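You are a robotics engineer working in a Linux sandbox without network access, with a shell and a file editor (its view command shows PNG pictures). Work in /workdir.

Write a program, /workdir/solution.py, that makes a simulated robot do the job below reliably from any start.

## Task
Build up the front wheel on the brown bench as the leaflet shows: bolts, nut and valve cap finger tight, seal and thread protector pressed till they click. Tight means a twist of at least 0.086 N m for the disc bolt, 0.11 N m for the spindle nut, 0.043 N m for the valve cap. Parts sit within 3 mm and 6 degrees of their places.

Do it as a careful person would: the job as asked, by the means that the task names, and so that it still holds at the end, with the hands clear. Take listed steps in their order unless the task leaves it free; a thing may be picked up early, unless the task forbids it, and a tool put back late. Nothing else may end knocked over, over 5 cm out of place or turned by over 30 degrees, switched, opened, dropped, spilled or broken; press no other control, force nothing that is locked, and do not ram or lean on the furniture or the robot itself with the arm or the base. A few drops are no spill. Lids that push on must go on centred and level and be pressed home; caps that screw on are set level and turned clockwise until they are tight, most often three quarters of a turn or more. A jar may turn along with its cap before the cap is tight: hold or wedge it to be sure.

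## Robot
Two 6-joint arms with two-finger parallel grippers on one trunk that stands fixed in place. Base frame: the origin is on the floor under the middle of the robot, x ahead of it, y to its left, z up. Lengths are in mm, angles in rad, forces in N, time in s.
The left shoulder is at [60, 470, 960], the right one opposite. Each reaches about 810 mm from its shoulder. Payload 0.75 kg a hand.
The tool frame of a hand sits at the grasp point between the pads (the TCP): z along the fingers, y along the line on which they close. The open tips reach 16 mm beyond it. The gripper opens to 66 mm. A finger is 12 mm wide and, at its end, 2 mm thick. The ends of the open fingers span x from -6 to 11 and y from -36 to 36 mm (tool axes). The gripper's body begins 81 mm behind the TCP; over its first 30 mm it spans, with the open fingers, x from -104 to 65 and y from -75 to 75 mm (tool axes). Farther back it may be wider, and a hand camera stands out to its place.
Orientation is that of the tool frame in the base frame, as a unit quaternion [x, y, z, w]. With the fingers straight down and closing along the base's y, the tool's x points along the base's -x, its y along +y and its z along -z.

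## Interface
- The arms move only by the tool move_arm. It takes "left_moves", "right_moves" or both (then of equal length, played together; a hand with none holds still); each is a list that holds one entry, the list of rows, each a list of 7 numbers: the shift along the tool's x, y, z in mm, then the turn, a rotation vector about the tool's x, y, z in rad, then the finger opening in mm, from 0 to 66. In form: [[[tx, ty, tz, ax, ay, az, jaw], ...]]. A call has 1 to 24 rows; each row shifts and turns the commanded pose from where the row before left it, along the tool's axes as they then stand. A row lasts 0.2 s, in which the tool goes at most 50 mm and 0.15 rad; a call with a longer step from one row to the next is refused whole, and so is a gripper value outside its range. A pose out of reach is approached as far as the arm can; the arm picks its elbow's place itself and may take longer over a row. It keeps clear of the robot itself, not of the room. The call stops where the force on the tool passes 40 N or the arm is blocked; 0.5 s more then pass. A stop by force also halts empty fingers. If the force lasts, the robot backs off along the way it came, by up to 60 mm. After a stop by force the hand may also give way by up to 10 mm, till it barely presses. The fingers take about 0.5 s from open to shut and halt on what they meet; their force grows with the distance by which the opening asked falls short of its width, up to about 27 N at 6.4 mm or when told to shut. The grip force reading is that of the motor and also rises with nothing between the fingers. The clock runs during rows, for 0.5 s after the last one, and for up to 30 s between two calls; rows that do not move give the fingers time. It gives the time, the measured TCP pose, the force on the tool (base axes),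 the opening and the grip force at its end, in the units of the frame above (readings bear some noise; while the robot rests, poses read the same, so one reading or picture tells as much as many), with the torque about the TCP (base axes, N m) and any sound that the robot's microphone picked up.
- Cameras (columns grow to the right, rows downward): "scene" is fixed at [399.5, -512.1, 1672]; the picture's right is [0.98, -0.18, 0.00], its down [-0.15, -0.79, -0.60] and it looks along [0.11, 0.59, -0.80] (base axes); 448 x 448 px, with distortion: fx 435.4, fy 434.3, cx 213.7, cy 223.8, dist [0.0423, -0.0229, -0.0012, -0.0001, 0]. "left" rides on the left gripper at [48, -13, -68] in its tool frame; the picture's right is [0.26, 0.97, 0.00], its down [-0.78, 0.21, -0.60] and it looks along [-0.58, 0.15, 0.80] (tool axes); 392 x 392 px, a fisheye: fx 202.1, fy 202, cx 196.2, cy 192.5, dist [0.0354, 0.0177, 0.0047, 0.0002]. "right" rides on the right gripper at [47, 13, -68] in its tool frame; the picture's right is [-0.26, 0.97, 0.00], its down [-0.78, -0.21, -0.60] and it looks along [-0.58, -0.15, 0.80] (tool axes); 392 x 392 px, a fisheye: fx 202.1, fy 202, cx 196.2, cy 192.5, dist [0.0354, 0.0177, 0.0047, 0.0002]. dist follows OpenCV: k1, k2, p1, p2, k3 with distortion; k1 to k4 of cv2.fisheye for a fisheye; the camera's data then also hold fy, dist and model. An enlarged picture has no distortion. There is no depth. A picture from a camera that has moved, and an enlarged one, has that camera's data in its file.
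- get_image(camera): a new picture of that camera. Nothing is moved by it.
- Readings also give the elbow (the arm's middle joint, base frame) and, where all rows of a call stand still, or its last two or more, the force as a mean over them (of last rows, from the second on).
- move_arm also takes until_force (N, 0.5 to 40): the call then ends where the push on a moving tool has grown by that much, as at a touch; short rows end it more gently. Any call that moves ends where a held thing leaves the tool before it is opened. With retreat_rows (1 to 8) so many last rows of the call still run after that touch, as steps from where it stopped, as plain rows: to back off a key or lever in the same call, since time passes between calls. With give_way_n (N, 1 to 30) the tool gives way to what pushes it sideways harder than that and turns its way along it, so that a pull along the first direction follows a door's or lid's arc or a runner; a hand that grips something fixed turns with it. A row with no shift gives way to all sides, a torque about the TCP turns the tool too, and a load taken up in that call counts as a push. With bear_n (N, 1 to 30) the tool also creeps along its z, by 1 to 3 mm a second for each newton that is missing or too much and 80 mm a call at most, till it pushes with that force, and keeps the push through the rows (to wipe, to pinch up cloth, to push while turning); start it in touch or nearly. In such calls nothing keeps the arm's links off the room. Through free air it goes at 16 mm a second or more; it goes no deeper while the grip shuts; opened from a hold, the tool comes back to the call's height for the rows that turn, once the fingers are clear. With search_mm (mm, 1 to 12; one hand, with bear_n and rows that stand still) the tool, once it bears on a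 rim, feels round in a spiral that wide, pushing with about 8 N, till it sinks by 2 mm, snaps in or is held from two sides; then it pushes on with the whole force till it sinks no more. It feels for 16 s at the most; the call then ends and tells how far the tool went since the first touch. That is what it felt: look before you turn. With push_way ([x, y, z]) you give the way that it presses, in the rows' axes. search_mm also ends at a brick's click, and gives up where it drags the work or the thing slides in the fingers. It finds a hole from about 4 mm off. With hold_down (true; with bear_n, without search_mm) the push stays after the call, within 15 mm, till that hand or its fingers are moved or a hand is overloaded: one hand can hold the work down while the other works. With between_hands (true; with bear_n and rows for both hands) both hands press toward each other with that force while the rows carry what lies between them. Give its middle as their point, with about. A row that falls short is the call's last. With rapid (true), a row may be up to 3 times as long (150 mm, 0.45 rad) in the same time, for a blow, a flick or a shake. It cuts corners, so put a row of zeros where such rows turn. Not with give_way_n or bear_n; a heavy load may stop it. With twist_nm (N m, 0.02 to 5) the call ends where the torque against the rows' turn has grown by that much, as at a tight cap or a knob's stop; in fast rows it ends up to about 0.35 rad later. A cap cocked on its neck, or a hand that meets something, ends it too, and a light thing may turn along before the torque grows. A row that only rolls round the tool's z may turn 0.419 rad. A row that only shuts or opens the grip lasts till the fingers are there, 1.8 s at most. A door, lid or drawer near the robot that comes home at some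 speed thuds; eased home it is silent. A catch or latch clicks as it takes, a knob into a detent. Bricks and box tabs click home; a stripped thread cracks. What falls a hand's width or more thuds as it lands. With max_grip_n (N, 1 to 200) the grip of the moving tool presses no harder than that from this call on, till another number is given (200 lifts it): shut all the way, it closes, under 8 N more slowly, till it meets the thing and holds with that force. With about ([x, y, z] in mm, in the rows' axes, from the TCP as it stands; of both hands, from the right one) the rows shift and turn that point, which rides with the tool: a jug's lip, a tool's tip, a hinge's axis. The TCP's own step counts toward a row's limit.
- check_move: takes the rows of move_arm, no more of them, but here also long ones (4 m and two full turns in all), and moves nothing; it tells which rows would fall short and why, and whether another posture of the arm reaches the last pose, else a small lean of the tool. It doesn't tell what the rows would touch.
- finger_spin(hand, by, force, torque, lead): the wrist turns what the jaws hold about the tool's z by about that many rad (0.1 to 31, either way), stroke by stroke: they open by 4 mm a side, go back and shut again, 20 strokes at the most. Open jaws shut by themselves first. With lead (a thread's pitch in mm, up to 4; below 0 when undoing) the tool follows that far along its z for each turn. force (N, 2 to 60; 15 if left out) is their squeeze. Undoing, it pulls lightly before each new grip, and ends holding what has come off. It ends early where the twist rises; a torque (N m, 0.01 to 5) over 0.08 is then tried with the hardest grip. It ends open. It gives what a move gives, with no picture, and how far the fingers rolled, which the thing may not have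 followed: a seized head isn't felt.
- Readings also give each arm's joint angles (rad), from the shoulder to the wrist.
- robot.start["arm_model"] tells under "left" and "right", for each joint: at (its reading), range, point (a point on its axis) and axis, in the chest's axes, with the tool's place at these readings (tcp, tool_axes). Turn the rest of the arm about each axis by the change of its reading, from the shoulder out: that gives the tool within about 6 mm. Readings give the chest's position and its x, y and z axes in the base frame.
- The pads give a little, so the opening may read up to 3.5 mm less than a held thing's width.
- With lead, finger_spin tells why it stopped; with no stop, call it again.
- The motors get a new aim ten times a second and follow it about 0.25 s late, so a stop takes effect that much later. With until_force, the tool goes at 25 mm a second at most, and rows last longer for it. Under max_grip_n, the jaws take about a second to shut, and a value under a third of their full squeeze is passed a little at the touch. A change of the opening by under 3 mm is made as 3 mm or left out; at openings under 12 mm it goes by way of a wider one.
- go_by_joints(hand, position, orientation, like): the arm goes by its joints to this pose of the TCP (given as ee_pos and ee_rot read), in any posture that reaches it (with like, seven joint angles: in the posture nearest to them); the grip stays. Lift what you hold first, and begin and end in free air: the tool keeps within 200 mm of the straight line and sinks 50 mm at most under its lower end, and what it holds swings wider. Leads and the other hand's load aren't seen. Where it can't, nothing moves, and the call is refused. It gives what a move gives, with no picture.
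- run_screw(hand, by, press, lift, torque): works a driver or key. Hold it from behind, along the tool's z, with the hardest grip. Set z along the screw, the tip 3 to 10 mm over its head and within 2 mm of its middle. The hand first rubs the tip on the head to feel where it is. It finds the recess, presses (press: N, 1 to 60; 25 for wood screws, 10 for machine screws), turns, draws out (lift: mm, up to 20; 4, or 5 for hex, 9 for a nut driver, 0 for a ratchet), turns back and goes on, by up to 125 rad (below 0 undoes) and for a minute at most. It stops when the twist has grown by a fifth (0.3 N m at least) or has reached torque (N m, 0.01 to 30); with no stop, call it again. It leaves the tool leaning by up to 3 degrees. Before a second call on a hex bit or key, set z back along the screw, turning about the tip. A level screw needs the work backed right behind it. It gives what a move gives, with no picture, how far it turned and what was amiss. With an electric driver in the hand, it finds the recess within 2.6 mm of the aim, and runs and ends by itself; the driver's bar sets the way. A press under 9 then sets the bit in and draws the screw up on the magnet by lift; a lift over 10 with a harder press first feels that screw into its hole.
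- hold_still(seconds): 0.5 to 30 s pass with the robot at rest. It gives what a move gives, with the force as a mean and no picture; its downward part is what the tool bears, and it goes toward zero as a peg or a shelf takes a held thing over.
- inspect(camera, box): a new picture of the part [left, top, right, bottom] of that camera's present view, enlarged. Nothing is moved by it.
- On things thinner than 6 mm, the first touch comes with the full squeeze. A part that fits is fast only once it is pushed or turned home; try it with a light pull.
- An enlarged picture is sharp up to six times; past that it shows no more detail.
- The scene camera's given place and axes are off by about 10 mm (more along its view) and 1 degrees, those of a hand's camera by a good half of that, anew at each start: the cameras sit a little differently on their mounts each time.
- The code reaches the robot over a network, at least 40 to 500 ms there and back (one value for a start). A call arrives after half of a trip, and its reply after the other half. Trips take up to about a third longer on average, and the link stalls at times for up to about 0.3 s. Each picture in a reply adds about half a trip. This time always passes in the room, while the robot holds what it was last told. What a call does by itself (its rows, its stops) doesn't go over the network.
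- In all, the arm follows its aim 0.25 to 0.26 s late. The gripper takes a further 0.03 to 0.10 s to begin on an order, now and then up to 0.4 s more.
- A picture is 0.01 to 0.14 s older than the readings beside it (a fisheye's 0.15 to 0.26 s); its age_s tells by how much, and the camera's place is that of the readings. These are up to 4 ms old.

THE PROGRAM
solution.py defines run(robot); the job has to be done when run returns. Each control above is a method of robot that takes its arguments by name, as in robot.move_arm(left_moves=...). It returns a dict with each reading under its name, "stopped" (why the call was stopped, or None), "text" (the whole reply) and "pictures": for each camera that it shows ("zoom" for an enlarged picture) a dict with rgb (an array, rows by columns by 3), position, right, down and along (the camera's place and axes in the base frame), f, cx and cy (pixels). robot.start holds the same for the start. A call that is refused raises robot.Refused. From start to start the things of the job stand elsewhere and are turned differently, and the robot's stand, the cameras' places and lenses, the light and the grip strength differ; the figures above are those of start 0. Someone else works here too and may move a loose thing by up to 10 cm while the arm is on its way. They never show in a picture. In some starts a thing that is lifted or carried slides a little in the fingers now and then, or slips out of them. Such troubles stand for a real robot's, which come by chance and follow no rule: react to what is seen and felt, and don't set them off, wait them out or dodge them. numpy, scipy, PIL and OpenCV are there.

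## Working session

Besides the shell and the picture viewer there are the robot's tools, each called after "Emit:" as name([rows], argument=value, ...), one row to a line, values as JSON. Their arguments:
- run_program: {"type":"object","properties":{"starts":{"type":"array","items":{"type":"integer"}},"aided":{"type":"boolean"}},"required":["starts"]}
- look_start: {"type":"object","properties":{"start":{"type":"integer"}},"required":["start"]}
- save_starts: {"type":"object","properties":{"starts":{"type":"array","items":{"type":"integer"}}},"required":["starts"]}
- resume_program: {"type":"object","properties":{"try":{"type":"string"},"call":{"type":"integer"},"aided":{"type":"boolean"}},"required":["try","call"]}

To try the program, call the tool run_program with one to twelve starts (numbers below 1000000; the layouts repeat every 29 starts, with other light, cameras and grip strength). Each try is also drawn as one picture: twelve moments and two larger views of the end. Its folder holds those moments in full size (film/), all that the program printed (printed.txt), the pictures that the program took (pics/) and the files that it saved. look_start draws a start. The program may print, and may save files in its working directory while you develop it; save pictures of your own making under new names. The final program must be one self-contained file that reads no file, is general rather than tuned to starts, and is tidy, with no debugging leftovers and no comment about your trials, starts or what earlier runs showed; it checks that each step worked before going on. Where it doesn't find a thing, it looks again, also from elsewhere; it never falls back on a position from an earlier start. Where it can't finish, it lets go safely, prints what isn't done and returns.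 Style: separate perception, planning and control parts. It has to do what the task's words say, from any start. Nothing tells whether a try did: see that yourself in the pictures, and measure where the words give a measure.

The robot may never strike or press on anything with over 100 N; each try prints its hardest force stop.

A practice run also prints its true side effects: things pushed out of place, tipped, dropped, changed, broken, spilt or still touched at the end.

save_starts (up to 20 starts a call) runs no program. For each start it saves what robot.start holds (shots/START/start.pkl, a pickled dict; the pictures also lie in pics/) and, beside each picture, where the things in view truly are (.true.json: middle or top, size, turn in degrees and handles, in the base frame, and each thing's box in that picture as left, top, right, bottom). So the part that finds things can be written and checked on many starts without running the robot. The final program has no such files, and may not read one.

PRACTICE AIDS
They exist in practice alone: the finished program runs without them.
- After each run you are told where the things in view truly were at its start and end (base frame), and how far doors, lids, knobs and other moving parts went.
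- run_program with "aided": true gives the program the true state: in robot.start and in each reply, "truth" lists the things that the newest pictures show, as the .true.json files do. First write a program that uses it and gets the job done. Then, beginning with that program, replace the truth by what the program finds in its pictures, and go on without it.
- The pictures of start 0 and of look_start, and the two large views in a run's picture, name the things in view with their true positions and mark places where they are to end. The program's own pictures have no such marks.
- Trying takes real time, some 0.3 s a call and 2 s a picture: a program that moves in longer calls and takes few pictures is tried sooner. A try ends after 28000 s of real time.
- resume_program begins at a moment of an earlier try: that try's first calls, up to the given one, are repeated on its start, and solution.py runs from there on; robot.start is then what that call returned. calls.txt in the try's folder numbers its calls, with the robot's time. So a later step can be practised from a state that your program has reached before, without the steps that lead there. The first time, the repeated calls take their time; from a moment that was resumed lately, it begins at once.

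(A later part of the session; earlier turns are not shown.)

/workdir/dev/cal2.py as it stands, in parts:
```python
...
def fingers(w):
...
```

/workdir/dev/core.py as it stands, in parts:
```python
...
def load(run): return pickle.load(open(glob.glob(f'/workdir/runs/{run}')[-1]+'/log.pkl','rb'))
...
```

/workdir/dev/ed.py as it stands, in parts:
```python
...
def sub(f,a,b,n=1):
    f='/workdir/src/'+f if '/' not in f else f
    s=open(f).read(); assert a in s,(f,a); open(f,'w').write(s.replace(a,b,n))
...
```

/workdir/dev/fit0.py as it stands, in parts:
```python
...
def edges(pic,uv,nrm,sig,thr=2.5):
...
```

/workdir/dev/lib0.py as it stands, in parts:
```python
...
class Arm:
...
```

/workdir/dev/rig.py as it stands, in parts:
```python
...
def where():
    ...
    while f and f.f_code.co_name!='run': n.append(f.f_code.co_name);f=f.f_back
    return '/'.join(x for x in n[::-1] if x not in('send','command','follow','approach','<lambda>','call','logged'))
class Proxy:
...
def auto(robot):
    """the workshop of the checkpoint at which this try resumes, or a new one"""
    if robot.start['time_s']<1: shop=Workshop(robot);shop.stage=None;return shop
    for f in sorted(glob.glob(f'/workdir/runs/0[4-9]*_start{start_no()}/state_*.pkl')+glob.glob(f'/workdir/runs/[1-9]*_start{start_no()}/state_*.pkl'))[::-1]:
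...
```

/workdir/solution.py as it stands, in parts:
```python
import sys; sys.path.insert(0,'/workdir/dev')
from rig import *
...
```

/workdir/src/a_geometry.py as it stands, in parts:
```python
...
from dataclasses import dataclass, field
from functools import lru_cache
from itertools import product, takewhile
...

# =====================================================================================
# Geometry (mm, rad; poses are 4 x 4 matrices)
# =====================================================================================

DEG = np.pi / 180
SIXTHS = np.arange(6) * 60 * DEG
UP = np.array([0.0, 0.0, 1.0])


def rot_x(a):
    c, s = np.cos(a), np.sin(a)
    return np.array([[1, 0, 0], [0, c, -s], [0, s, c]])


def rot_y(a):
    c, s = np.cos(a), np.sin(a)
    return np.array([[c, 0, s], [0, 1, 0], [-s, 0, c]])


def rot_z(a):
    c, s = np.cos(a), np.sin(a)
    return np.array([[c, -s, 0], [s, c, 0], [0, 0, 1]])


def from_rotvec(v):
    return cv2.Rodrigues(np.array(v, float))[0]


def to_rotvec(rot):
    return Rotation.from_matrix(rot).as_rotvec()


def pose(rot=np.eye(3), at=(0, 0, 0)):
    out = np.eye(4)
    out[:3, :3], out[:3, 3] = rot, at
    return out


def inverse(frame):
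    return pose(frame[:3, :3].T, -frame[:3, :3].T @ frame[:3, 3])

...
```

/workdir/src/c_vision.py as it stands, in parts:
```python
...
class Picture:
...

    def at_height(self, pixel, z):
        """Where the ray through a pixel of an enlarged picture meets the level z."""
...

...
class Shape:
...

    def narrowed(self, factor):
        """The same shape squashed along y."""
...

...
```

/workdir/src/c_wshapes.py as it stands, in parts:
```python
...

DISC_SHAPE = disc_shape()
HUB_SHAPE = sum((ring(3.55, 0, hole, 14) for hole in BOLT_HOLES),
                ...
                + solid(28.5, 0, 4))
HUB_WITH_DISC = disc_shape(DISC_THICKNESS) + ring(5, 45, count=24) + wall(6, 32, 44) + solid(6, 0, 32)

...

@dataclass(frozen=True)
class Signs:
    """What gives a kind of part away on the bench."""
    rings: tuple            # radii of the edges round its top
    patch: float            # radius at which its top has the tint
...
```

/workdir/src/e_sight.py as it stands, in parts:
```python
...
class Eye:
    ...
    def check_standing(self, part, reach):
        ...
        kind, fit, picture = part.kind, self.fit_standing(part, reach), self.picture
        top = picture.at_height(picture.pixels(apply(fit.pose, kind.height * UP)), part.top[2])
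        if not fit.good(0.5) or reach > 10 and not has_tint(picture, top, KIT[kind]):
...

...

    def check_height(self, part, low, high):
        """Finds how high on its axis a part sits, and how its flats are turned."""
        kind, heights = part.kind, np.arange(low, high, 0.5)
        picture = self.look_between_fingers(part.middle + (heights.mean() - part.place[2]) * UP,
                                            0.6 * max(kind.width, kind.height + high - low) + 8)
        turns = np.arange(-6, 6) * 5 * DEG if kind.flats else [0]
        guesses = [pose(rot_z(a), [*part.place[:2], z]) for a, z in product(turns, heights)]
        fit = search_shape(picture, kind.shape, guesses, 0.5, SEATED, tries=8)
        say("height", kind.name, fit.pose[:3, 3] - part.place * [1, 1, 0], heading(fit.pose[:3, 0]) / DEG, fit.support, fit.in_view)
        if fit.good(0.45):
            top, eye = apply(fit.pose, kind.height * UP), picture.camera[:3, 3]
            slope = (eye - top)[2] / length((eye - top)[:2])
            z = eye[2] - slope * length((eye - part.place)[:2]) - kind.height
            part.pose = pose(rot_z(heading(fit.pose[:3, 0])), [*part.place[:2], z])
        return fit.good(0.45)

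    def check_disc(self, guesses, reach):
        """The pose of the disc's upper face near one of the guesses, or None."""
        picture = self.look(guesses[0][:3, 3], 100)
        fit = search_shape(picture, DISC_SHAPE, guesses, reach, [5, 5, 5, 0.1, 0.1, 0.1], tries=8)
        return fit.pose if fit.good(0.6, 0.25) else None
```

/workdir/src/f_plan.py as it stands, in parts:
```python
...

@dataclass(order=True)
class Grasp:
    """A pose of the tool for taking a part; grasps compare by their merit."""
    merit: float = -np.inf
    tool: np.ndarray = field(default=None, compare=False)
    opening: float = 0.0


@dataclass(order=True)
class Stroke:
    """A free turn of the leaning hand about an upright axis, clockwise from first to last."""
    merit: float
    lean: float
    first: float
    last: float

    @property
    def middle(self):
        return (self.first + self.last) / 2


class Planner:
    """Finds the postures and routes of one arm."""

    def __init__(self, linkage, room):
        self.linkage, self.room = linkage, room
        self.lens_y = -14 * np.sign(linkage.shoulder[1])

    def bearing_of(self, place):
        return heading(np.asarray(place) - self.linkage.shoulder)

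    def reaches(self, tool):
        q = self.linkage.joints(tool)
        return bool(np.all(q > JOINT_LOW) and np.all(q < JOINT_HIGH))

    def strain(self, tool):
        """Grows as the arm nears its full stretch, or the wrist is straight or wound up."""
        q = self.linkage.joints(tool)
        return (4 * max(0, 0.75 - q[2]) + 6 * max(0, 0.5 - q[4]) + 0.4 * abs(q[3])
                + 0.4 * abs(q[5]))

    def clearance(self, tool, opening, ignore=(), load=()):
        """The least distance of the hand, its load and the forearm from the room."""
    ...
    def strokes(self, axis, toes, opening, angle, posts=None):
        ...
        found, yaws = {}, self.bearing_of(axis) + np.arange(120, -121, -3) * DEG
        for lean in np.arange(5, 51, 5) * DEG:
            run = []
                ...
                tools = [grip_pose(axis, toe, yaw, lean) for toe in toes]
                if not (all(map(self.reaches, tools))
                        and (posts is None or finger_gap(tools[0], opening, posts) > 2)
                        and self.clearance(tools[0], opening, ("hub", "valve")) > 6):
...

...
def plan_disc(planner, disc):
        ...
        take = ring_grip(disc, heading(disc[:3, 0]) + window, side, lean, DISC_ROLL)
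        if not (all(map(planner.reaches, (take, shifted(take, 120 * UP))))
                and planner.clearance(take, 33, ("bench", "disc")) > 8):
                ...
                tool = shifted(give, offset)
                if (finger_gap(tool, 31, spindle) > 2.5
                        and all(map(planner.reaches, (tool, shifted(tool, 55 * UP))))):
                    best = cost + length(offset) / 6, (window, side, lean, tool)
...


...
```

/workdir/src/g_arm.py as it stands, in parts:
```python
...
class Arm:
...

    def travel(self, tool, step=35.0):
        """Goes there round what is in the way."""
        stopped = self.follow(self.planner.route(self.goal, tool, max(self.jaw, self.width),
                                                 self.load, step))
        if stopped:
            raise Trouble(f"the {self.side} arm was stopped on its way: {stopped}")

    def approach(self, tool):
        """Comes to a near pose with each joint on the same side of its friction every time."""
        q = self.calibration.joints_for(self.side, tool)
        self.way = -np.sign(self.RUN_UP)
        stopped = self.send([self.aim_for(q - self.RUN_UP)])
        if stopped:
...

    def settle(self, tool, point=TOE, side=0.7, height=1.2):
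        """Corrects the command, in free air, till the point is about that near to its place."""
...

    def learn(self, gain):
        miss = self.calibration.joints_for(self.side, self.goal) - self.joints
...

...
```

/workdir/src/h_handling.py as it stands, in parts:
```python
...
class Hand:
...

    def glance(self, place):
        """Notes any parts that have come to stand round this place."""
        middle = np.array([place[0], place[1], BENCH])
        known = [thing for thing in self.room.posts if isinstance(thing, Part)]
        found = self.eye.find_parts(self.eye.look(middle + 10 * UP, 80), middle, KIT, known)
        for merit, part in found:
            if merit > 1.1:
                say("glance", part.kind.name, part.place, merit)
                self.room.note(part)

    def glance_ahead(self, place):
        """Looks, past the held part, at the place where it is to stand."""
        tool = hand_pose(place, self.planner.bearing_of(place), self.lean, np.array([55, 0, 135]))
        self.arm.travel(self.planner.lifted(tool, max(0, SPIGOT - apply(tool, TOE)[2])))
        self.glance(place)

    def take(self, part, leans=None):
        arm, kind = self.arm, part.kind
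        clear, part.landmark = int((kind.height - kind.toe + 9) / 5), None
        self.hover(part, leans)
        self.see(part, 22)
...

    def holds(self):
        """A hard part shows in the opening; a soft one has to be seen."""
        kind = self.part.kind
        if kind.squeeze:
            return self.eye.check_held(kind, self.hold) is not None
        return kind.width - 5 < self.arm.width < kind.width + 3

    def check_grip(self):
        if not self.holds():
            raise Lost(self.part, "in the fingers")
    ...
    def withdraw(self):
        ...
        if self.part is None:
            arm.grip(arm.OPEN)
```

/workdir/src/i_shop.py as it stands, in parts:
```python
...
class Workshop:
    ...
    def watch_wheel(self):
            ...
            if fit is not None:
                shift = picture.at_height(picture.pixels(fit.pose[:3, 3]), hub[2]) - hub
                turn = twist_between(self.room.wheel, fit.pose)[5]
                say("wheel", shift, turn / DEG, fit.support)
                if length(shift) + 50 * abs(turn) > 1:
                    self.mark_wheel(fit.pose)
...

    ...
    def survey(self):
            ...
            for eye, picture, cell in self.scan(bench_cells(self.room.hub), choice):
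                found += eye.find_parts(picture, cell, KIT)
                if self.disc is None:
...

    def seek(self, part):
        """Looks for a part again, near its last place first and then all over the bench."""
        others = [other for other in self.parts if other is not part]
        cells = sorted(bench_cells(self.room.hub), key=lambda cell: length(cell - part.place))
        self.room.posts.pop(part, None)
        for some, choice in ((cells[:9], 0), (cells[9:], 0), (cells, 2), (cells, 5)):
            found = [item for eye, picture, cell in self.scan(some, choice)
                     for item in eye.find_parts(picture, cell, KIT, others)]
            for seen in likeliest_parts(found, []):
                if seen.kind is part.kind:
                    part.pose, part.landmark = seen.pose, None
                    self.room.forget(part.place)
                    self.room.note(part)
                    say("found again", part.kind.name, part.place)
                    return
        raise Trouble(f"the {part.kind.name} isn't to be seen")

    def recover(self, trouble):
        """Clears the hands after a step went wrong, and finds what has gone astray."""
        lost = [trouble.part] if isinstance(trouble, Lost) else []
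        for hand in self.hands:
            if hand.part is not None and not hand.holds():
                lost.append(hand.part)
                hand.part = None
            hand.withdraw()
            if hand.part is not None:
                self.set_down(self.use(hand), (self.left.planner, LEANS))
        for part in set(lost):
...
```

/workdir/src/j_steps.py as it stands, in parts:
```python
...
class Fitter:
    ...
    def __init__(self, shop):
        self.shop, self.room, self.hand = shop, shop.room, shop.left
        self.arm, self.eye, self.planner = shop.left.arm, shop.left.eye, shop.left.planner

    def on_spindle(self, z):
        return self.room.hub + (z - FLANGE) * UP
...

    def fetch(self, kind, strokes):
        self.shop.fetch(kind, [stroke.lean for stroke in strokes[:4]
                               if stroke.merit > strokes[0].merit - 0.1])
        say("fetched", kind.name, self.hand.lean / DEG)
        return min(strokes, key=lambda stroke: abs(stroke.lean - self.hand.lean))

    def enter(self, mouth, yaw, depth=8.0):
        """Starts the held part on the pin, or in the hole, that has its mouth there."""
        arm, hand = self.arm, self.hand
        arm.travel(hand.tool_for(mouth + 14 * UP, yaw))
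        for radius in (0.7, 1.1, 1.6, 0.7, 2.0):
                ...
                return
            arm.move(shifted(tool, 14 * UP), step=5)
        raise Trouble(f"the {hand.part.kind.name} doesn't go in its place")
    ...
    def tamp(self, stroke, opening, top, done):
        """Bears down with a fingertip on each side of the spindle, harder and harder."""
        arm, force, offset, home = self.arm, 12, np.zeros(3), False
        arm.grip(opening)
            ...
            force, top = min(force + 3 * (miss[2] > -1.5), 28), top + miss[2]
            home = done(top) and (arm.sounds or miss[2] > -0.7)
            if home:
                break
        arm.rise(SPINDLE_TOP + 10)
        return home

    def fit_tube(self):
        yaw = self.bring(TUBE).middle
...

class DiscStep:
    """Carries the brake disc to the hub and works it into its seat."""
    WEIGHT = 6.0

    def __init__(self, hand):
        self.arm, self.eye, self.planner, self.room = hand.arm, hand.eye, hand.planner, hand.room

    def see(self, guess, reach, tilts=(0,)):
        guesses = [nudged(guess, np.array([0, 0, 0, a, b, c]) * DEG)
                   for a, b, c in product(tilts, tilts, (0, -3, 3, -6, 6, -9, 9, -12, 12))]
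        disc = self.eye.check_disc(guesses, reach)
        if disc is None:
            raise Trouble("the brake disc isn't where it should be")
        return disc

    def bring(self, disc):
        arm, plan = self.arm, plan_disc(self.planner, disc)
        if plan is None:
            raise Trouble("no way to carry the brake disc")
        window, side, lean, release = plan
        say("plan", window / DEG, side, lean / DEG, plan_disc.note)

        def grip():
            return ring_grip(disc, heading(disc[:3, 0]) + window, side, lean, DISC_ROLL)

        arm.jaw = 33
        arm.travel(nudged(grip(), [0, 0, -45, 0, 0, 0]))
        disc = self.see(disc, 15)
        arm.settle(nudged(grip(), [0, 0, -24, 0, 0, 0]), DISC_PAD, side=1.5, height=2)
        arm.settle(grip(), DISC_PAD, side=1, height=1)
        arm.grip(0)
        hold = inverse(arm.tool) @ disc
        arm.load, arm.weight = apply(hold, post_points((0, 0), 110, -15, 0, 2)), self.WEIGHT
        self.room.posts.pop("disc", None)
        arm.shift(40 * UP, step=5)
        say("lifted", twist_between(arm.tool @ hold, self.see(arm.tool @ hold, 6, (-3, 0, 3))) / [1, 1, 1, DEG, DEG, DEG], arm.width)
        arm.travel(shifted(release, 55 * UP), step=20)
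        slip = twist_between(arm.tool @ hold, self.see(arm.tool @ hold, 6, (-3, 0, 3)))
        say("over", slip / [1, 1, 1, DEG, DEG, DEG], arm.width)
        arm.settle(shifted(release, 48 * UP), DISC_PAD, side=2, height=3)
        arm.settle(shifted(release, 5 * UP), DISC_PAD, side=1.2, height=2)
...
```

View /tmp/m.png

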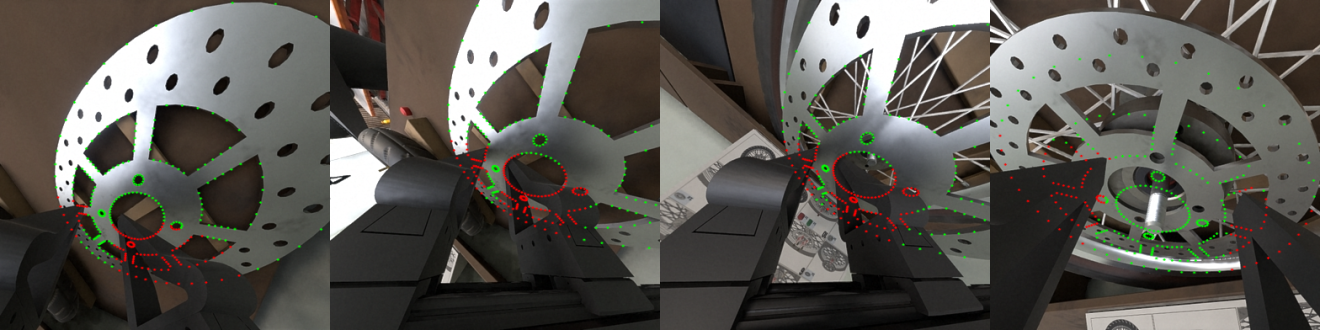

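```bash
cd /workdir/dev && python3 - <<'EOF'
from ed import *
# ---------------- vision
put('c_vision.py','''
    def on_level(self, point, z):
        """The place on the level z that shows where this point does."""
        eye = self.camera[:3, 3]
        return eye + (point - eye) * (z - eye[2]) / (point - eye)[2]
''',after='at_height',cls='Picture')
put('c_vision.py','''
    def keep(self, points):
        """Leaves out all but what the hull of these points covers."""
        before = self.free.copy()
        self.hide(points, 0)
        self.free = before - self.free
''',after='hide',cls='Picture')
put('c_vision.py','''
    def moved(self, frame):
        """Its edges after a change of pose."""
        return Shape(np.hstack([apply(frame, self.edges[:, :3]),
                                self.edges[:, 3:] @ frame[:3, :3].T]))

    def above(self, z):
        return Shape(self.edges[self.edges[:, 2] > z],
                     tuple((x, y, r, max(low, z), high) for x, y, r, low, high in self.walls
                           if high > z + 3), self.solids)
''',after='narrowed',cls='Shape')
put('c_wshapes.py','''
def disc_shape():
    """The disc's upper face, without its bolt holes."""
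    shape = ring(28.65, 0, count=48) + ring(109.85, 0, count=48)
    for spoke in np.arange(8) * 45 * DEG:
        shape += arc(54.9, spoke + 10 * DEG, spoke + 35 * DEG)
        shape += arc(82.5, spoke + 8 * DEG, spoke + 37 * DEG)
        for side in (-5.95, 5.95):
            shape += line(rot_z(spoke) @ [57, side, 0], rot_z(spoke) @ [80, side, 0], 4)
    return shape
''')
sub('c_wshapes.py','DISC_SHAPE = disc_shape()','DISC_SHAPE = sum((ring(4.2, 0, hole, 12) for hole in BOLT_HOLES), disc_shape())')
sub('c_wshapes.py','HUB_WITH_DISC = disc_shape(DISC_THICKNESS) + ring(5, 45, count=24) + wall(6, 32, 44) + solid(6, 0, 32)','SPINDLE_SHAPE = ring(5, 45, count=24) + wall(6, 8, 44)')
sub('c_wshapes.py','''

@dataclass(frozen=True)
class Signs:''','''STEM = Kind("valve", ring(3, 15) + wall(3.8, 0, 14.2), 7.6, 15, 0)

# How high the underside of each part is once it's home.
SEATS = {TUBE: 790, BEARING: 850, SEAL: 862, BOLT: 854.5, COLLAR: 862, WASHER: 884, NUT: 886.7,
         CAP: 868.8, PROTECTOR: 900}


@dataclass(frozen=True)
class Thread:
    catch: float            # height of the part's underside where the thread takes it
    pitch: float
    grip: float             # the squeeze, in N, that slips at two to three times the twist asked


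THREADS = {BOLT: Thread(862, 1.25, 200), NUT: Thread(894, 1.25, 20), CAP: Thread(871, 0.8, 20)}


@dataclass(frozen=True)
class Signs:''')
sub('e_sight.py','picture.at_height(picture.pixels(apply(fit.pose, kind.height * UP)), part.top[2])','picture.on_level(apply(fit.pose, kind.height * UP), part.top[2])')
put('e_sight.py','''
    def check_height(self, part, low, high):
        """Finds how high on its axis a part sits that has been set on the wheel."""
        kind, heights, axis = part.kind, np.arange(low, high, 0.5), part.place * [1, 1, 0]
        picture = self.look_between_fingers(axis + (heights.mean() + kind.height / 2) * UP,
                                            0.6 * max(kind.width, kind.height + high - low) + 8)
        shape = (kind.shape + kind.underside).above(min(SPIGOT - low, kind.height - 1)
                                                    if kind is not BOLT else 15)
        if kind not in (BOLT, CAP, PROTECTOR):
            shape += solid(6, kind.height, SPINDLE_TOP - heights.mean())
        if high + kind.height < SPIGOT:
            picture.keep(apply(pose(at=axis), ring(18.5, SPIGOT).edges[:, :3]))
        turns = np.arange(-6, 6) * 5 * DEG if kind.flats else [0]
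        guesses = [pose(rot_z(a), axis + z * UP) for a, z in product(turns, heights)]
        fit = search_shape(picture, shape, guesses, 0.5, SEATED, tries=8)
        top, eye = apply(fit.pose, kind.height * UP), picture.camera[:3, 3]
        z = eye[2] - (eye - top)[2] * length((eye - axis)[:2]) / length((eye - top)[:2])
        say("height", kind.name, z - kind.height, fit.pose[:3, 3] - axis, heading(fit.pose[:3, 0]) / DEG, fit.support, fit.in_view)
        if fit.good(0.45, 0.2):
            part.pose = pose(at=axis + (z - kind.height) * UP)
        return fit.good(0.45, 0.2)
''',cls='Eye')
put('e_sight.py','''
    def check_disc(self, guesses, reach):
        """The pose of the disc's upper face near one of the guesses, or None."""
        picture = self.look(guesses[0][:3, 3], 100)
        fit = search_shape(picture, DISC_SHAPE, guesses, reach, [5, 5, 5, 0.1, 0.1, 0.1], tries=12)
        fit = fit_shape(picture, DISC_SHAPE, fit.pose, [5, 5, 5, 0.1, 0.1, 0.1])
        return fit.pose if fit.good(0.6, 0.25) else None

    def find_disc_on_hub(self, wheel):
        """The pose of the disc round the spindle, level or tipped off the spigot, or None."""
        seat = wheel @ pose(at=DISC_THICKNESS * UP)
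        offsets = [r * level(a) for r, count in ((0, 1), (8, 6), (16, 12))
                   for a in np.arange(count) * 2 * np.pi / count]
        guesses = [seat @ pose(from_rotvec(tip * DEG * np.cross(UP, unit(offset))) @ rot_z(a * DEG),
                               offset + 3 * length(unit(offset)) * UP)
                   for offset, tip, a in product(offsets, (0, 3, 6), range(-16, 17, 4))
                   if offset.any() or not tip]
        disc = self.check_disc(guesses, 5)
        if disc is None or length(disc[:3, 3] - seat[:3, 3]) > 2.5:
            return disc
        spindle = fit_shape(self.picture, SPINDLE_SHAPE, wheel, [1, 1, 0.01, 1e-3, 1e-3, 1e-3])
        error = (spindle.pose - wheel)[:3, 3] * spindle.good()
        say("spindle", error, spindle.support, (disc - seat)[:3, 3])
        return pose(disc[:3, :3], self.picture.on_level(disc[:3, 3], seat[2, 3]) - error)
''',cls='Eye')
put('e_sight.py','''
    def find_parts(self, picture, cell, known=()):
        """What may be parts, other than the known posts, in a picture of a patch of the bench."""
        found = []
        for x, y, radius, top in known:
            if length(cell[:2] - [x, y]) < 150:
                picture.hide(post_points((x, y), radius, BENCH, top, 2))
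        for kind, signs in KIT.items():
            tops = cell + (signs.rest + kind.height) * UP
            for top, score in spot_rings(picture, tops, 72, signs.rings, 0.6, signs.count + 2):
                if score > 0.25 and has_tint(picture, top, signs):
                    part = Part(kind, pose(at=top - kind.height * UP))
                    fit = self.fit_standing(part, 4)
                    if fit.good(0.5, 0.7):
                        part.pose = pose(rot_z(heading(fit.pose[:3, 0])), part.place)
                        found.append((score + fit.support + kind.width / 100, part))
        return found
''',cls='Eye')
# ---------------- planning
put('f_plan.py','''
    def small_posts(self):
        return [post for thing, posts in self.posts.items() if not isinstance(thing, str)
                for post in posts]
''',after='forget',cls='Room')
s=open('/workdir/src/f_plan.py').read()
a=s.index('@dataclass(order=True)\nclass Stroke');b=s.index('class Planner')
s=s[:a]+'''@dataclass(order=True)
class Stroke:
    """A turn of the leaning hand about an upright axis, clockwise from first to last.

    Where the spindle leaves no room for that, it is taken between the fingers as a brace: the left
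    finger rests on it while the right one bears on the part.
    """
    merit: float
    lean: float
    first: float
    last: float
    brace: np.ndarray = field(default=None, compare=False)      # the spindle, seen from the axis

    @property
    def middle(self):
        return (self.first + self.last) / 2

    @property
    def entry(self):
        """A heading with which the hand can come down holding the part."""
        return self.middle if self.brace is None else heading(-self.brace)

    def spread(self, yaw):
        """By how much the brace keeps the fingers wider than the part."""
        return 0.0 if self.brace is None else max(0.0, rot_z(-yaw) @ self.brace @ [0.11, 1, 0])

    def tools(self, axis, toe):
        """The poses from first to last; a braced finger also draws back to roll the part."""
        count = int((self.first - self.last) / 0.13) + 2
        leads = np.linspace(3.5, -1, count) * (self.brace is not None)
        return [grip_pose(axis + rot_z(yaw) @ [lead, self.spread(yaw) / 2, 0], toe, yaw, self.lean)
                for yaw, lead in zip(np.linspace(self.first, self.last, count), leads)]


'''+s[b:]
open('/workdir/src/f_plan.py','w').write(s)
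put('f_plan.py','''
    def strain(self, tool):
        """Grows as the arm nears its full stretch, or the wrist is straight or wound up."""
        q = self.linkage.joints(tool)
        return (np.interp(q[2], [0.3, 0.75, 1.1], [3.2, 0.5, 0]) + 6 * max(0, 0.5 - q[4])
                + 0.4 * abs(q[3]) + 0.4 * abs(q[5]))
''',cls='Planner')
put('f_plan.py','''
    def reaches(self, tool, elbow=0.0):
        """Whether the arm can take this pose with its elbow bent by at least so much."""
        q = self.linkage.joints(tool)
        return bool(np.all(q > JOINT_LOW) and np.all(q < JOINT_HIGH) and q[2] > elbow)
''',cls='Planner')
sub('f_plan.py','if not (all(map(self.reaches, tools))\n','if not (all(self.reaches(tool, 0.6) for tool in tools)\n')
put('f_plan.py','''
    def bolt_strokes(self, axis):
        """Free strokes past the spindle, or braced ones where those would be too short."""
        hub, toes = self.room.hub, (872, 900)
        free = self.strokes(axis, toes, 22, 120 * DEG, post_points(hub, 6, SPIGOT, SPINDLE_TOP))
        line_to_bolt, braced = heading(axis - hub), []
        if free and free[0].first - free[0].last > 38 * DEG:
            return free
        for lean in np.array([40, 45, 50, 55]) * DEG:
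            yaws = [yaw for yaw in line_to_bolt + np.arange(45, -4, -3) * DEG
                    if self.reaches(grip_pose(axis, toes[0] + 8, yaw, lean), 0.65)]
            if yaws and yaws[-1] < line_to_bolt:
                strain = max(self.strain(grip_pose(axis, toes[1], yaw, lean)) for yaw in yaws)
                braced.append(Stroke(np.sqrt(yaws[0] - yaws[-1]) - 0.25 * lean - 0.12 * strain,
                                     lean, yaws[0], yaws[-1], hub - axis))
        return sorted(braced, reverse=True) or free
''',after='strokes',cls='Planner')
sub('f_plan.py','for lean in np.arange(5, 51, 5) * DEG:','for lean in np.arange(5, 51 if posts is None else 56, 5) * DEG:')
sub('f_plan.py','if not (all(map(planner.reaches, (take, shifted(take, 120 * UP))))','if not (all(planner.reaches(shifted(take, z * UP), 0.9) for z in (0, 120))')
sub('f_plan.py','''                if (finger_gap(tool, 31, spindle) > 2.5
                        and all(map(planner.reaches, (tool, shifted(tool, 55 * UP))))):''','''                if (finger_gap(tool, 31, spindle) > 2.5
                        and planner.reaches(shifted(tool, 55 * UP), 0.9)):''')
# ---------------- arm
put('g_arm.py','''
    def travel(self, tool, step=35.0):
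        """Goes there round what is in the way; near full stretch friction alone can stop it."""
        for _ in range(4):
            stopped = self.follow(self.planner.route(self.goal, tool, max(self.jaw, self.width),
                                                     self.load, step))
            if not stopped:
                return
            if self.joints[2] > 1:
                break
        raise Trouble(f"the {self.side} arm was stopped on its way: {stopped}")
''',cls='Arm')
put('g_arm.py','''
    def is_at(self, tool, point, side, height, slack=1.0):
        miss = self.at(point) - apply(tool, point)
        return max(length(miss[:2]) / side, abs(miss[2]) / height,
                   length(twist_between(self.tool, tool)[3:]) / DEG) < slack

    def settle(self, tool, point=TOE, side=0.7, height=1.2):
        """Corrects the command, in free air, till the point is about that near to its place."""
        stops = 0
        for slack in (1, 1, 1.1, 1.25, 1.4, 1.6, 1.8, 2, 2.5, 3):
            far = length(twist_between(self.goal, tool) * [1, 1, 1, 100, 100, 100]) > 3
            if (far or self.push.any()) and self.move(tool, step=8) or self.approach(tool):
                stops += 1
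                if stops > 2 or self.joints[2] > 1:
                    raise Trouble(f"something stops the {self.side} hand")
            elif self.is_at(tool, point, side, height, slack):
                return
            else:
                self.learn(0.9 if length(self.at(point) - apply(tool, point)) > 1.5 else 0.5)
        say("unsettled", self.at(point) - apply(tool, point))
'''.replace('def is_at','def XX'),after='approach',cls='Arm')
s=open('/workdir/src/g_arm.py').read().replace('def XX','def is_at')
a=s.rindex('    def settle');b=s.index('    def learn');open('/workdir/src/g_arm.py','w').write(s[:a]+s[b:])
# ---------------- hand
put('h_handling.py','''
    def glance(self, place):
        """Notes any parts that have come to stand round this place."""
        middle = np.array([place[0], place[1], BENCH])
        found = self.eye.find_parts(self.eye.look(middle + 10 * UP, 80), middle,
                                    self.room.small_posts())
        for part in likeliest_parts([item for item in found if item[0] > 1.2], []):
            say("glance", part.kind.name, part.place)
            self.room.note(part)
''',cls='Hand')
put('h_handling.py','''
    def glance_ahead(self, place):
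        """Looks, past the held part, at the place where it is to stand."""
        yaw = self.planner.bearing_of(place)
        tools = [hand_pose(place + height * UP - back * level(yaw + turn), yaw + turn, self.lean)
                 for height, back, turn in product((130, 160), (60, 30, 0), (0, 0.5, -0.5))]
        self.arm.travel(max(tools, key=lambda tool: (
            self.planner.reaches(tool), min(self.planner.clearance(tool, 40, load=self.arm.load), 25))))
        self.glance(place)
''',cls='Hand')
put('h_handling.py','''
    def holds(self):
        """A hard part shows in the opening; a soft one may have to be seen."""
        kind = self.part.kind
        if kind.squeeze:
            return (self.arm.width > kind.squeeze + 0.8
                    or self.eye.check_held(kind, self.hold) is not None)
        return kind.width - 5 < self.arm.width < kind.width + 3
''',cls='Hand')
sub('h_handling.py','            arm.grip(arm.OPEN)','            arm.grip(arm.OPEN, max_grip_n=200)')
# ---------------- shop
sub('i_shop.py','picture.at_height(picture.pixels(fit.pose[:3, 3]), hub[2]) - hub','picture.on_level(fit.pose[:3, 3], hub[2]) - hub')
sub('i_shop.py','50 * abs(turn) > 1:','50 * abs(turn) > 1.3:')
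sub('i_shop.py','eye.find_parts(picture, cell, KIT)','eye.find_parts(picture, cell)')
put('i_shop.py','''
    def seek(self, part):
        """Looks for a part again, near its last place first and then all over the bench."""
        others = [post for other in self.parts if other is not part
                  for post in self.room.posts.get(other, ())]
        cells = sorted(bench_cells(self.room.hub), key=lambda cell: length(cell - part.place))
        self.room.posts.pop(part, None)
        for some, choice in ((cells[:9], 0), (cells[9:], 0), (cells, 2), (cells, 5)):
            found = [item for eye, picture, cell in self.scan(some, choice)
                     for item in eye.find_parts(picture, cell, others)]
            for seen in likeliest_parts(found, []):
                if seen.kind is part.kind:
                    part.pose, part.landmark = seen.pose, None
                    self.room.forget(part.place)
                    self.room.note(part)
                    say("found again", part.kind.name, part.place)
                    return
        raise Trouble(f"the {part.kind.name} isn't to be seen")

    def seek_disc(self):
        for choice in (0, 2):
            for eye, picture, cell in self.scan(bench_cells(self.room.hub), choice):
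                disc = eye.find_disc(picture, cell)
                if disc is not None:
                    return disc
        raise Trouble("the brake disc isn't to be seen")
''',cls='Workshop')
put('i_shop.py','''
    def clear_hands(self):
        """Lifts the hands and sets down what they hold; gives the parts that they have lost."""
        lost = set()
        for hand in self.hands:
            if hand.part is not None and not (hand.part in self.parts and hand.holds()):
                lost.add(hand.part)
                hand.part = None
            hand.withdraw()
        for hand in self.hands:
            if hand.part is not None:
                self.set_down(self.use(hand), (self.left.planner, LEANS))
        return lost
''',after='seek_disc',cls='Workshop')
put('i_shop.py','''
    def recover(self, trouble):
        """Clears the hands after a step went wrong, and finds what has gone astray."""
        lost = self.clear_hands() | {getattr(trouble, "part", None)}
        for part in lost.intersection(self.parts):
            self.seek(part)
''',cls='Workshop')
EOF
python3 - <<'EOF'
s=open('/workdir/src/j_steps.py').read()
import sys;sys.path.insert(0,'/workdir/dev')
from ed import *
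f='j_steps.py'
sub(f,'''shop.left.eye, shop.left.planner
''','''shop.left.eye, shop.left.planner
        self.started = {}       # the parts that are on the wheel, with the stroke that suits each
''')
put(f,'''
    def fetch(self, kind, strokes):
        if not strokes:
            raise Trouble(f"the place of the {kind.name} is out of reach")
        self.shop.fetch(kind, [stroke.lean for stroke in strokes[:4]
                               if stroke.merit > strokes[0].merit - 0.1])
        say("fetched", kind.name, self.hand.lean / DEG)
        return min(strokes, key=lambda stroke: abs(stroke.lean - self.hand.lean))
''',cls='Fitter')
sub(f,'arm.travel(hand.tool_for(mouth + 14 * UP, yaw))','''hover = max(14, SPINDLE_TOP - 6 - mouth[2] - hand.part.kind.toe) * UP
        arm.travel(hand.tool_for(mouth + hover, yaw))''')
sub(f,'arm.move(shifted(tool, 14 * UP), step=5)','arm.move(shifted(tool, hover), step=5)')
put(f,'''
    def start(self, name, stroke, mouth, depth=8.0):
        """Sets the held part on the wheel, after which it's no longer one of the loose ones."""
        self.enter(mouth, stroke.entry, depth)
        part = self.hand.part
        part.pose = pose(at=mouth - depth * UP)
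        self.shop.parts.remove(part)
        self.started[name] = part, stroke
''',after='enter',cls='Fitter')
put(f,'''
    def lower(self, z):
        """Slides the held part down till its underside is at this height."""
        part = self.hand.part
        part.pose[2, 3] = z
        self.arm.move(self.hand.tool_for(part.place, yaw_of(self.arm.goal)), step=4)
''',cls='Fitter')
put(f,'leave',cls='Fitter')
s=open('/workdir/src/'+f).read()
a=s.index('    def fit_tube');b=s.index('class DiscStep')
s=s[:a]+'''    def see_height(self, part, above):
        """Looks, from other sides if need be, for a part that is at most so far over its seat."""
        seat = SEATS[part.kind]
        self.arm.jaw = self.arm.OPEN
        for _, tool in self.planner.views(part.place * [1, 1, 0] + 885 * UP, 160)[:12:3]:
            self.arm.travel(tool)
            if self.eye.check_height(part, seat - 2, seat + above):
                return part.place[2] - seat
        raise Trouble(f"the {part.kind.name} isn't to be seen in its place")

    def check_seat(self, part):
        if self.see_height(part, 6) > 2.5:
            raise Trouble(f"the {part.kind.name} stands proud of its seat")

    def slip_on(self, kind):
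        """Carries a loose part down the spindle, as far as the fingers can follow it."""
        if kind not in self.started:
            self.start(kind, self.bring(kind), self.on_spindle(SPINDLE_TOP))
            self.lower(max(SEATS[kind] + 1, SPIGOT + 4 - kind.toe))
            self.hand.let_go(SPINDLE_TOP)
        self.check_seat(self.started[kind][0])

    def start_bearing(self):
        """Works the tight bearing down the spindle by twisting it to and fro."""
        arm, hand, stroke, force = self.arm, self.hand, self.bring(BEARING, 50 * DEG), 8
        self.start(BEARING, stroke, self.on_spindle(SPINDLE_TOP))
        self.lower(884)
        for count in range(24):
            before = arm.at(TOE)[2]
            self.twist(hand.foot, (stroke.first, stroke.last)[count % 2], stroke.lean, force)
            say("twist", force, arm.at(hand.foot) - self.on_spindle(0), arm.force, arm.width)
            force += 1.5 * (before - arm.at(TOE)[2] < 1.5)
            if arm.at(TOE)[2] < SPIGOT + 1 or force > 19 or not hand.holds():
                break
        arm.relax()
        hand.let_go(SPINDLE_TOP)

    def fit_bearing(self):
        if BEARING not in self.started:
            self.start_bearing()
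        part, stroke = self.started[BEARING]
        self.see_height(part, 40)
        self.tamp(stroke, 16, part.top[2], lambda top: top < BEARING_TOP + 1.2)
        self.check_seat(part)

    def fit_seal(self):
        arm, hand = self.arm, self.hand
        if SEAL not in self.started:
            stroke = self.bring(SEAL, 20 * DEG)
            arm.sounds.clear()
            self.start(SEAL, stroke, self.on_spindle(SPINDLE_TOP))
            arm.settle(hand.tool_for(self.on_spindle(SPIGOT + 5), stroke.entry), hand.foot)
            self.lower(SPIGOT - 1)
            hand.let_go(SPINDLE_TOP)
        self.click_home(*self.started[SEAL], opening=26)

    def fit_protector(self):
        arm, hand = self.arm, self.hand
        if PROTECTOR not in self.started:
            stroke = self.bring(PROTECTOR, 20 * DEG)
            arm.sounds.clear()
            self.start(PROTECTOR, stroke, self.on_spindle(SPINDLE_TOP), 5)
            for force in takewhile(lambda _: not self.clicked() and hand.holds(), (6, 10, 14, 18)):
                self.twist(hand.foot, stroke.entry, stroke.lean, force)
                say("push", force, arm.at(hand.foot) - self.on_spindle(0), arm.force, arm.width)
            arm.relax()
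            hand.let_go(SPINDLE_TOP + 12)
        self.click_home(*self.started[PROTECTOR], opening=3)

    def clicked(self):
        return any(word in sound for sound in self.arm.sounds for word in ("snap", "click"))

    def click_home(self, part, stroke, opening):
        if not self.clicked():
            self.see_height(part, 14)
            self.tamp(stroke, opening, part.top[2], lambda _: self.clicked())
        if not self.clicked():
            raise Trouble(f"the {part.kind.name} doesn't click home")
        self.check_seat(part)

    def turn(self, part, stroke):
        """Makes one clockwise stroke and swings back with open fingers."""
        arm, kind = self.arm, part.kind
        swing = stroke.tools(part.place, part.place[2] + kind.toe + 1)
        if not arm.is_at(swing[0], PAD, 1.5, 1.2):
            arm.settle(swing[0], PAD, side=1.5, height=1.2)
        arm.grip(0, max_grip_n=THREADS[kind].grip)
        say("grip", arm.width, arm.at(PAD) - apply(swing[0], PAD))
        arm.follow(swing[1:])
        say("  end", arm.width, arm.at(PAD) - apply(swing[-1], PAD), yaw_of(arm.tool) / DEG, arm.force, arm.torque[2])
        arm.grip(1.15 * kind.width + 8 + stroke.spread(stroke.first))
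        arm.follow([tool for tool in swing[::-1] if wrap(yaw_of(tool) - yaw_of(arm.goal)) > 0]
                   or swing[:1])

    def gauge(self, part, stroke):
        """The height of a threaded part as seen, the same way every time, between two strokes."""
        seen, z = Part(part.kind, part.pose), part.place[2]
        toe = THREADS[part.kind].catch + part.kind.toe + 1 + 60 * max(0, stroke.lean - 20 * DEG)
        self.arm.move(stroke.tools(part.place, toe)[0])
        return seen.place[2] if self.eye.check_height(seen, z - 4, z + 5) else None

    def screw(self, part, stroke):
        """Turns a part down to its seat, and on till the fingers have long been slipping on it."""
        arm, kind, seat, thread = self.arm, part.kind, SEATS[part.kind], THREADS[part.kind]
        feed = thread.pitch * (stroke.first - stroke.last) / (2 * np.pi)
        say("stroke", stroke.lean / DEG, stroke.first / DEG, stroke.last / DEG, stroke.brace)
        arm.jaw, heights = 1.15 * kind.width + 8 + stroke.spread(stroke.first), []
        arm.travel(stroke.tools(part.place, SPINDLE_TOP + 5)[0])
        for _ in range(20):
            height = self.gauge(part, stroke)
            if height is not None:
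                heights.append(height)
                error = np.clip(heights[0] - thread.catch, -2, 2)
                part.pose[2, 3] = np.clip(height - error, seat, thread.catch)
                if is_tight(heights, thread.pitch) and height - error < seat + 1.6:
                    arm.grip(arm.jaw, max_grip_n=200)
                    return arm.rise(SPINDLE_TOP + 10)
            for _ in range(int(np.ceil(thread.pitch / feed - 0.1))):
                self.turn(part, stroke)
                part.pose[2, 3] = max(seat, part.place[2] - feed)
        raise Trouble(f"the {kind.name} doesn't come tight")

    def start_thread(self, name, stroke, mouth, depth):
        self.start(name, stroke, mouth, depth)
        self.lower(THREADS[self.hand.part.kind].catch - 1)
        self.hand.let_go(SPINDLE_TOP - 5)

    def fit_bolt(self, number):
        if number not in self.started:
            self.shop.watch_wheel()
            mouth = apply(self.room.wheel, BOLT_HOLES[number] + DISC_THICKNESS * UP)
            self.start_thread(number, self.fetch(BOLT, self.planner.bolt_strokes(mouth)), mouth, 8)
        self.screw(*self.started[number])

    def fit_nut(self):
        if NUT not in self.started:
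            self.start_thread(NUT, self.bring(NUT, 120 * DEG), self.on_spindle(SPINDLE_TOP), 6)
        self.screw(*self.started[NUT])

    def find_valve(self):
        self.shop.watch_wheel()
        stem = Part(STEM, pose(at=apply(self.room.wheel, VALVE) - STEM.height * UP))
        for _, tool in self.planner.views(stem.top, 150)[:12:3]:
            self.arm.travel(tool)
            if self.eye.check_standing(stem, 6):
                say("valve", stem.top - apply(self.room.wheel, VALVE))
                return stem.top
        raise Trouble("the valve isn't to be seen")

    def fit_cap(self):
        if CAP not in self.started:
            mouth = self.find_valve()
            stroke = self.fetch(CAP, self.planner.strokes(mouth, (870, 900), 22, 150 * DEG))
            self.start_thread(CAP, stroke, mouth, 5)
        self.screw(*self.started[CAP])


def is_tight(heights, pitch):
    """Whether a part, measured after each turn's worth of strokes, has stopped sinking."""
    near_end = np.flatnonzero(np.array(heights) < np.mean(heights[-2:]) + 0.5 * pitch)[0]
    rate = (heights[0] - heights[near_end]) / near_end if near_end else pitch / 2
    return (len(heights) - 1 - near_end) * rate > 1.3 * pitch


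'''+'''class DiscStep:
    """Carries the brake disc to the hub and works it into its seat."""
    WEIGHT = 6.0

    def __init__(self, shop):
        self.shop, self.room = shop, shop.room
        self.arm, self.eye, self.planner = shop.left.arm, shop.left.eye, shop.left.planner

    def fit(self):
        disc, self.shop.disc = self.shop.disc, None
        if disc is not None or self.see_on_hub() is None:
            disc = self.shop.seek_disc() if disc is None else disc
            self.shop.watch_wheel()
            self.bring(disc)
        seat = inverse(self.room.wheel) @ self.seat()
        self.shop.hub_shape = disc_shape().moved(seat) + solid(13, 0, 50)

    def see_on_hub(self):
        self.arm.jaw = self.arm.OPEN
        for _, tool in self.planner.views(self.room.hub, 190)[:9:3]:
            self.arm.travel(tool)
            disc = self.eye.find_disc_on_hub(self.room.wheel)
            if disc is not None:
                return disc
        return None

    def check_grip(self):
        if self.arm.width < 18:
            raise Trouble("the brake disc isn't in the fingers")

    def bring(self, disc):
        arm, plan = self.arm, plan_disc(self.planner, disc)
        if plan is None:
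            raise Trouble("no way to carry the brake disc")
        window, side, lean, release = plan
        say("plan", window / DEG, side, lean / DEG, plan_disc.note)

        def grip():
            return ring_grip(disc, heading(disc[:3, 0]) + window, side, lean, DISC_ROLL)

        arm.jaw = 33
        arm.travel(nudged(grip(), [0, 0, -45, 0, 0, 0]))
        disc = self.eye.check_disc([disc @ pose(rot_z(a * DEG)) for a in (0, -3, 3, -6, 6)], 15)
        if disc is None:
            raise Trouble("the brake disc isn't where it was")
        arm.settle(nudged(grip(), [0, 0, -24, 0, 0, 0]), DISC_PAD, side=1.5, height=2)
        arm.settle(grip(), DISC_PAD, side=1, height=1)
        arm.grip(0)
        self.check_grip()
        arm.load = apply(inverse(arm.tool) @ disc, post_points((0, 0), 110, -15, 0, 2))
        arm.weight = self.WEIGHT
        self.room.posts.pop("disc", None)
        arm.shift(40 * UP, step=5)
        self.check_grip()
        arm.travel(shifted(release, 55 * UP), step=20)
        self.check_grip()
        say("over", arm.width, self.eye.look(arm.at(), 100) and "")
        arm.settle(shifted(release, 48 * UP), DISC_PAD, side=2, height=3)
        arm.settle(shifted(release, 5 * UP), DISC_PAD, side=1.2, height=2)
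        arm.move(release, step=2)
        arm.weight /= 2
        arm.move(release)
        arm.load, arm.weight = (), 0.0
        arm.grip(31)
        arm.move(nudged(release, [0, 0, -25, 0, 0, 0]), step=5)
        arm.rise(SPINDLE_TOP + 10)

    def seat(self):
        """Pulls the disc by a spoke onto the spigot and its holes over the hub's; gives its pose."""
        arm, grip = self.arm, spoke_grip(self.planner)
        for attempt in range(10):
            seat, disc = self.room.wheel @ pose(at=DISC_THICKNESS * UP), self.see_on_hub()
            if disc is None:
                raise Trouble("the brake disc isn't on the hub")
            miss = twist_between(seat, disc)
            say("disc", miss / [1, 1, 1, DEG, DEG, DEG])
            centred = length(miss[:3]) < 2.2 and tilt_of(disc) < 0.8 * DEG
            if centred and length(miss[:2]) + 40 * abs(miss[5]) < 0.8 + 0.1 * attempt:
                return disc
            arm.jaw = 24
            arm.travel(shifted(disc @ grip, 40 * UP))
            arm.settle(shifted(disc @ grip, 17 * UP), side=1.2, height=2)
            arm.settle(disc @ grip, side=1, height=2)
            if arm.grip(0) > 8:
                goal = seat @ inverse(disc) @ arm.tool
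                goal = shifted(goal, (arm.tool - goal)[2, 3] * UP)
                arm.load, arm.weight = [inverse(grip)[:3, 3]], self.WEIGHT / 2
                if centred:
                    arm.drag(goal, TOE, 4, near=0.3)
                else:
                    arm.drag(goal, arm.load[0], 14, near=0.3)
                arm.load, arm.weight = (), 0.0
                arm.relax()
            arm.grip(24)
            arm.rise(DISC_TOP + 12)
        raise Trouble("the brake disc doesn't sit in its seat")


'''
s=s.replace('''            home = done(top) and (arm.sounds or miss[2] > -0.7)
            if home:
                break
        arm.rise(SPINDLE_TOP + 10)
        return home
''','''            if done(top) and (self.clicked() or miss[2] > -0.7):
                break
        arm.rise(max(top, SPINDLE_TOP) + 10)
''').replace('arm, force, offset, home = self.arm, 12, np.zeros(3), False','arm, force, offset = self.arm, 12, np.zeros(3)')
open('/workdir/src/'+f,'w').write(s)
open('/workdir/src/k_main.py','w').write('''# =====================================================================================
# The job
# =====================================================================================

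def leaflet(shop):
    """The steps in their order, each with what it achieves."""
    fitter = Fitter(shop)
    return [("finding the wheel", shop.get_bearings),
            ("finding the parts", shop.survey),
            (TUBE.name, partial(fitter.slip_on, TUBE)),
            (BEARING.name, fitter.fit_bearing),
            (SEAL.name, fitter.fit_seal),
            ("brake disc", DiscStep(shop).fit),
            *((f"{BOLT.name} {n + 1}", partial(fitter.fit_bolt, n)) for n in range(4)),
            (COLLAR.name, partial(fitter.slip_on, COLLAR)),
            (WASHER.name, partial(fitter.slip_on, WASHER)),
            (NUT.name, fitter.fit_nut),
            (CAP.name, fitter.fit_cap),
            (PROTECTOR.name, fitter.fit_protector)]


def carry_out(shop, step):
    """Tries a step a few times; gives the trouble that remains, or None."""
    trouble = None
    for _ in range(5):
        try:
            if trouble is not None:
                shop.recover(trouble)
            return step()
        except Trouble as error:
            say("TROUBLE", error, loud=True)
            trouble = error
    return trouble


def run(robot):
    shop = Workshop(robot)
    steps = leaflet(shop)
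    for index, (_, step) in enumerate(steps):
        trouble = carry_out(shop, step)
        if trouble is not None:
            print(f"Not done, as {trouble}: {', '.join(name for name, _ in steps[index:])}")
            break
    try:
        shop.clear_hands()
        for hand in shop.hands:
            hand.park()
    except Trouble as trouble:
        print(f"The hands aren't clear, as {trouble}")
''')
sub('a_geometry.py','import lru_cache','import lru_cache, partial')
EOF
cat > main.py <<'EOF'
import sys; sys.path.insert(0,'/workdir/dev')
from rig import *
OLD={'bearings':0,'survey':1,'tube':2,'bearing':3,'seal':4,'brought':4,'disc':5}
@guarded
def run(robot):
    shop=auto(robot);S=leaflet(shop)
    if shop.stage=='brought': shop.disc=None
    k=-1 if shop.stage is None else OLD.get(shop.stage,shop.stage)
    for i,(n,f) in list(enumerate(S))[k+1:]:
        t=carry_out(shop,f)
        if t: raise t
        checkpoint(shop,i)
    shop.clear_hands();[h.park() for h in shop.hands];print('ALL DONE')
EOF
cat >> rig.py <<'EOF'
_say=say
def say(*a,loud=False):
    if a[0]=='TROUBLE':
        a=a+('@'+'<'.join(f.name for f in traceback.extract_tb(a[1].__traceback__)[:0:-1][:4]),);say.n=getattr(say,'n',0)+1
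        pickle.dump(LOG,open('log.pkl','wb'))
        if say.n>int(open('/workdir/dev/maxtrouble').read()): _say(*a,loud=True);raise RuntimeError('dev stop')
    if a[0]=='height': a=a+([(t[3][0],t[1]) for t in tr(a[1].split()[-1]) if t[3][0]>780],)
    _say(*a,loud=loud)
core.say=say
EOF
echo 2 > maxtrouble; cp main.py ../solution.py
python3 - <<'EOF'
from rig import *
for st in (21,6,9,1,5,2,11,4,15,13,16,3,17,0,10,27):
    room,hub,parts=true_room(st);room.note_wheel(room.wheel);P=Planner(LINK['left'],room);o=[]
    for hole in BOLT_HOLES[:3]:
        s=P.bolt_strokes(room.hub+hole)
        o.append('L%.0f %.0f..%.0f%s'%(s[0].lean/DEG,s[0].first/DEG,s[0].last/DEG,'B'*(s[0].brace is not None)) if s else '-')
    t=[t for n,t in things(st) if 'brake' in t['name']][0];pl=plan_disc(P,pose(rot_z((t['yaw']+90)*DEG),[*t['centre'][:2],DISC_REST]))
    print(st,HUBS[st],o,pl and (np.array(pl[:3])/[DEG,1,DEG],plan_disc.note[:2]),len(P.views(hub+20*UP,160)))
EOF
```

```text
21 (555, 280) ['L5 -5..-86', 'L5 -14..-134', 'L5 44..-76'] (array([157.5,  -1. ,  10. ]), (np.float64(10.0), array([1.53, 3.7 , 0.  ]))) 35
6 (555, 230) ['L10 -12..-78', 'L5 -13..-133', 'L5 45..-75'] (array([157.5,  -1. ,  10. ]), (np.float64(10.0), array([1.53, 3.7 , 0.  ]))) 35
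9 (605, 330) ['L15 -25..-64', 'L20 -17..-80', 'L5 45..-75'] (array([-22.5,   1. ,  10. ]), (np.float64(10.0), array([-1.53, -3.7 ,  0.  ]))) 35
1 (555, 180) ['L15 -25..-64', 'L15 -15..-90', 'L5 44..-76'] (array([157.5,   1. ,  10. ]), (np.float64(18.0), array([-3.83, -9.24,  0.  ]))) 32
5 (605, 280) ['L40 0..-48B', 'L30 -16..-85', 'L5 43..-77'] (array([-157.5,    1. ,   10. ]), (np.float64(22.0), array([  5.36, -12.93,   0.  ]))) 33
2 (605, 230) ['L40 0..-48B', 'L30 -17..-80', 'L15 45..-75'] (array([157.5,  -1. ,  15. ]), (np.float64(18.0), array([ 0., 10.,  0.]))) 23
11 (605, 180) ['L40 0..-48B', 'L35 -16..-79', 'L30 34..-74'] (array([157.5,   1. ,  20. ]), (np.float64(22.0), array([-9.9, -9.9,  0. ]))) 20
4 (655, 280) ['L40 0..-48B', 'L40 -18..-66', 'L40 48..-72'] (array([157.5,  -1. ,  25. ]), (np.float64(14.0), array([4.24, 4.24, 0.  ]))) 18
15 (655, 230) ['L40 0..-48B', 'L45 -16..-67', 'L35 35..-73'] (array([157.5,  -1. ,  30. ]), (np.float64(10.0), array([0.77, 1.85, 0.  ]))) 18
13 (605, 130) ['L45 0..-48B', 'L45 -17..-80', 'L30 16..-74'] (array([157.5,   1. ,  30. ]), (np.float64(18.0), array([-5.66, -5.66,  0.  ]))) 18
16 (655, 180) ['L45 0..-48B', 'L45 -17..-65', 'L35 19..-74'] (array([157.5,  -1. ,  40. ]), (np.float64(22.0), array([-2.3 ,  5.54,  0.  ]))) 14
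3 (655, 130) ['L55 0..-48B', 'L50 -18..-63', 'L50 15..-75'] (array([157.5,  -1. ,  45. ]), (np.float64(22.0), array([-1.53,  3.7 ,  0.  ]))) 9
17 (705, 230) ['L55 0..-48B', 'L55 -14..-56', 'L45 22..-68'] (array([157.5,  -1. ,  40. ]), (np.float64(22.0), array([-4.24,  4.24,  0.  ]))) 9
0 (705, 180) ['L55 -37..-46', 'L55 -15..-51', 'L50 15..-69'] (array([157.5,  -1. ,  50. ]), (np.float64(22.0), array([0., 2., 0.]))) 7
10 (705, 180) ['L55 -37..-46', 'L55 -15..-51', 'L50 15..-69'] (array([157.5,  -1. ,  50. ]), (np.float64(22.0), array([0., 2., 0.]))) 7
27 (705, 230) ['L55 0..-48B', 'L55 -14..-56', 'L45 22..-68'] (array([157.5,  -1. ,  40. ]), (np.float64(22.0), array([-4.24,  4.24,  0.  ]))) 9
```

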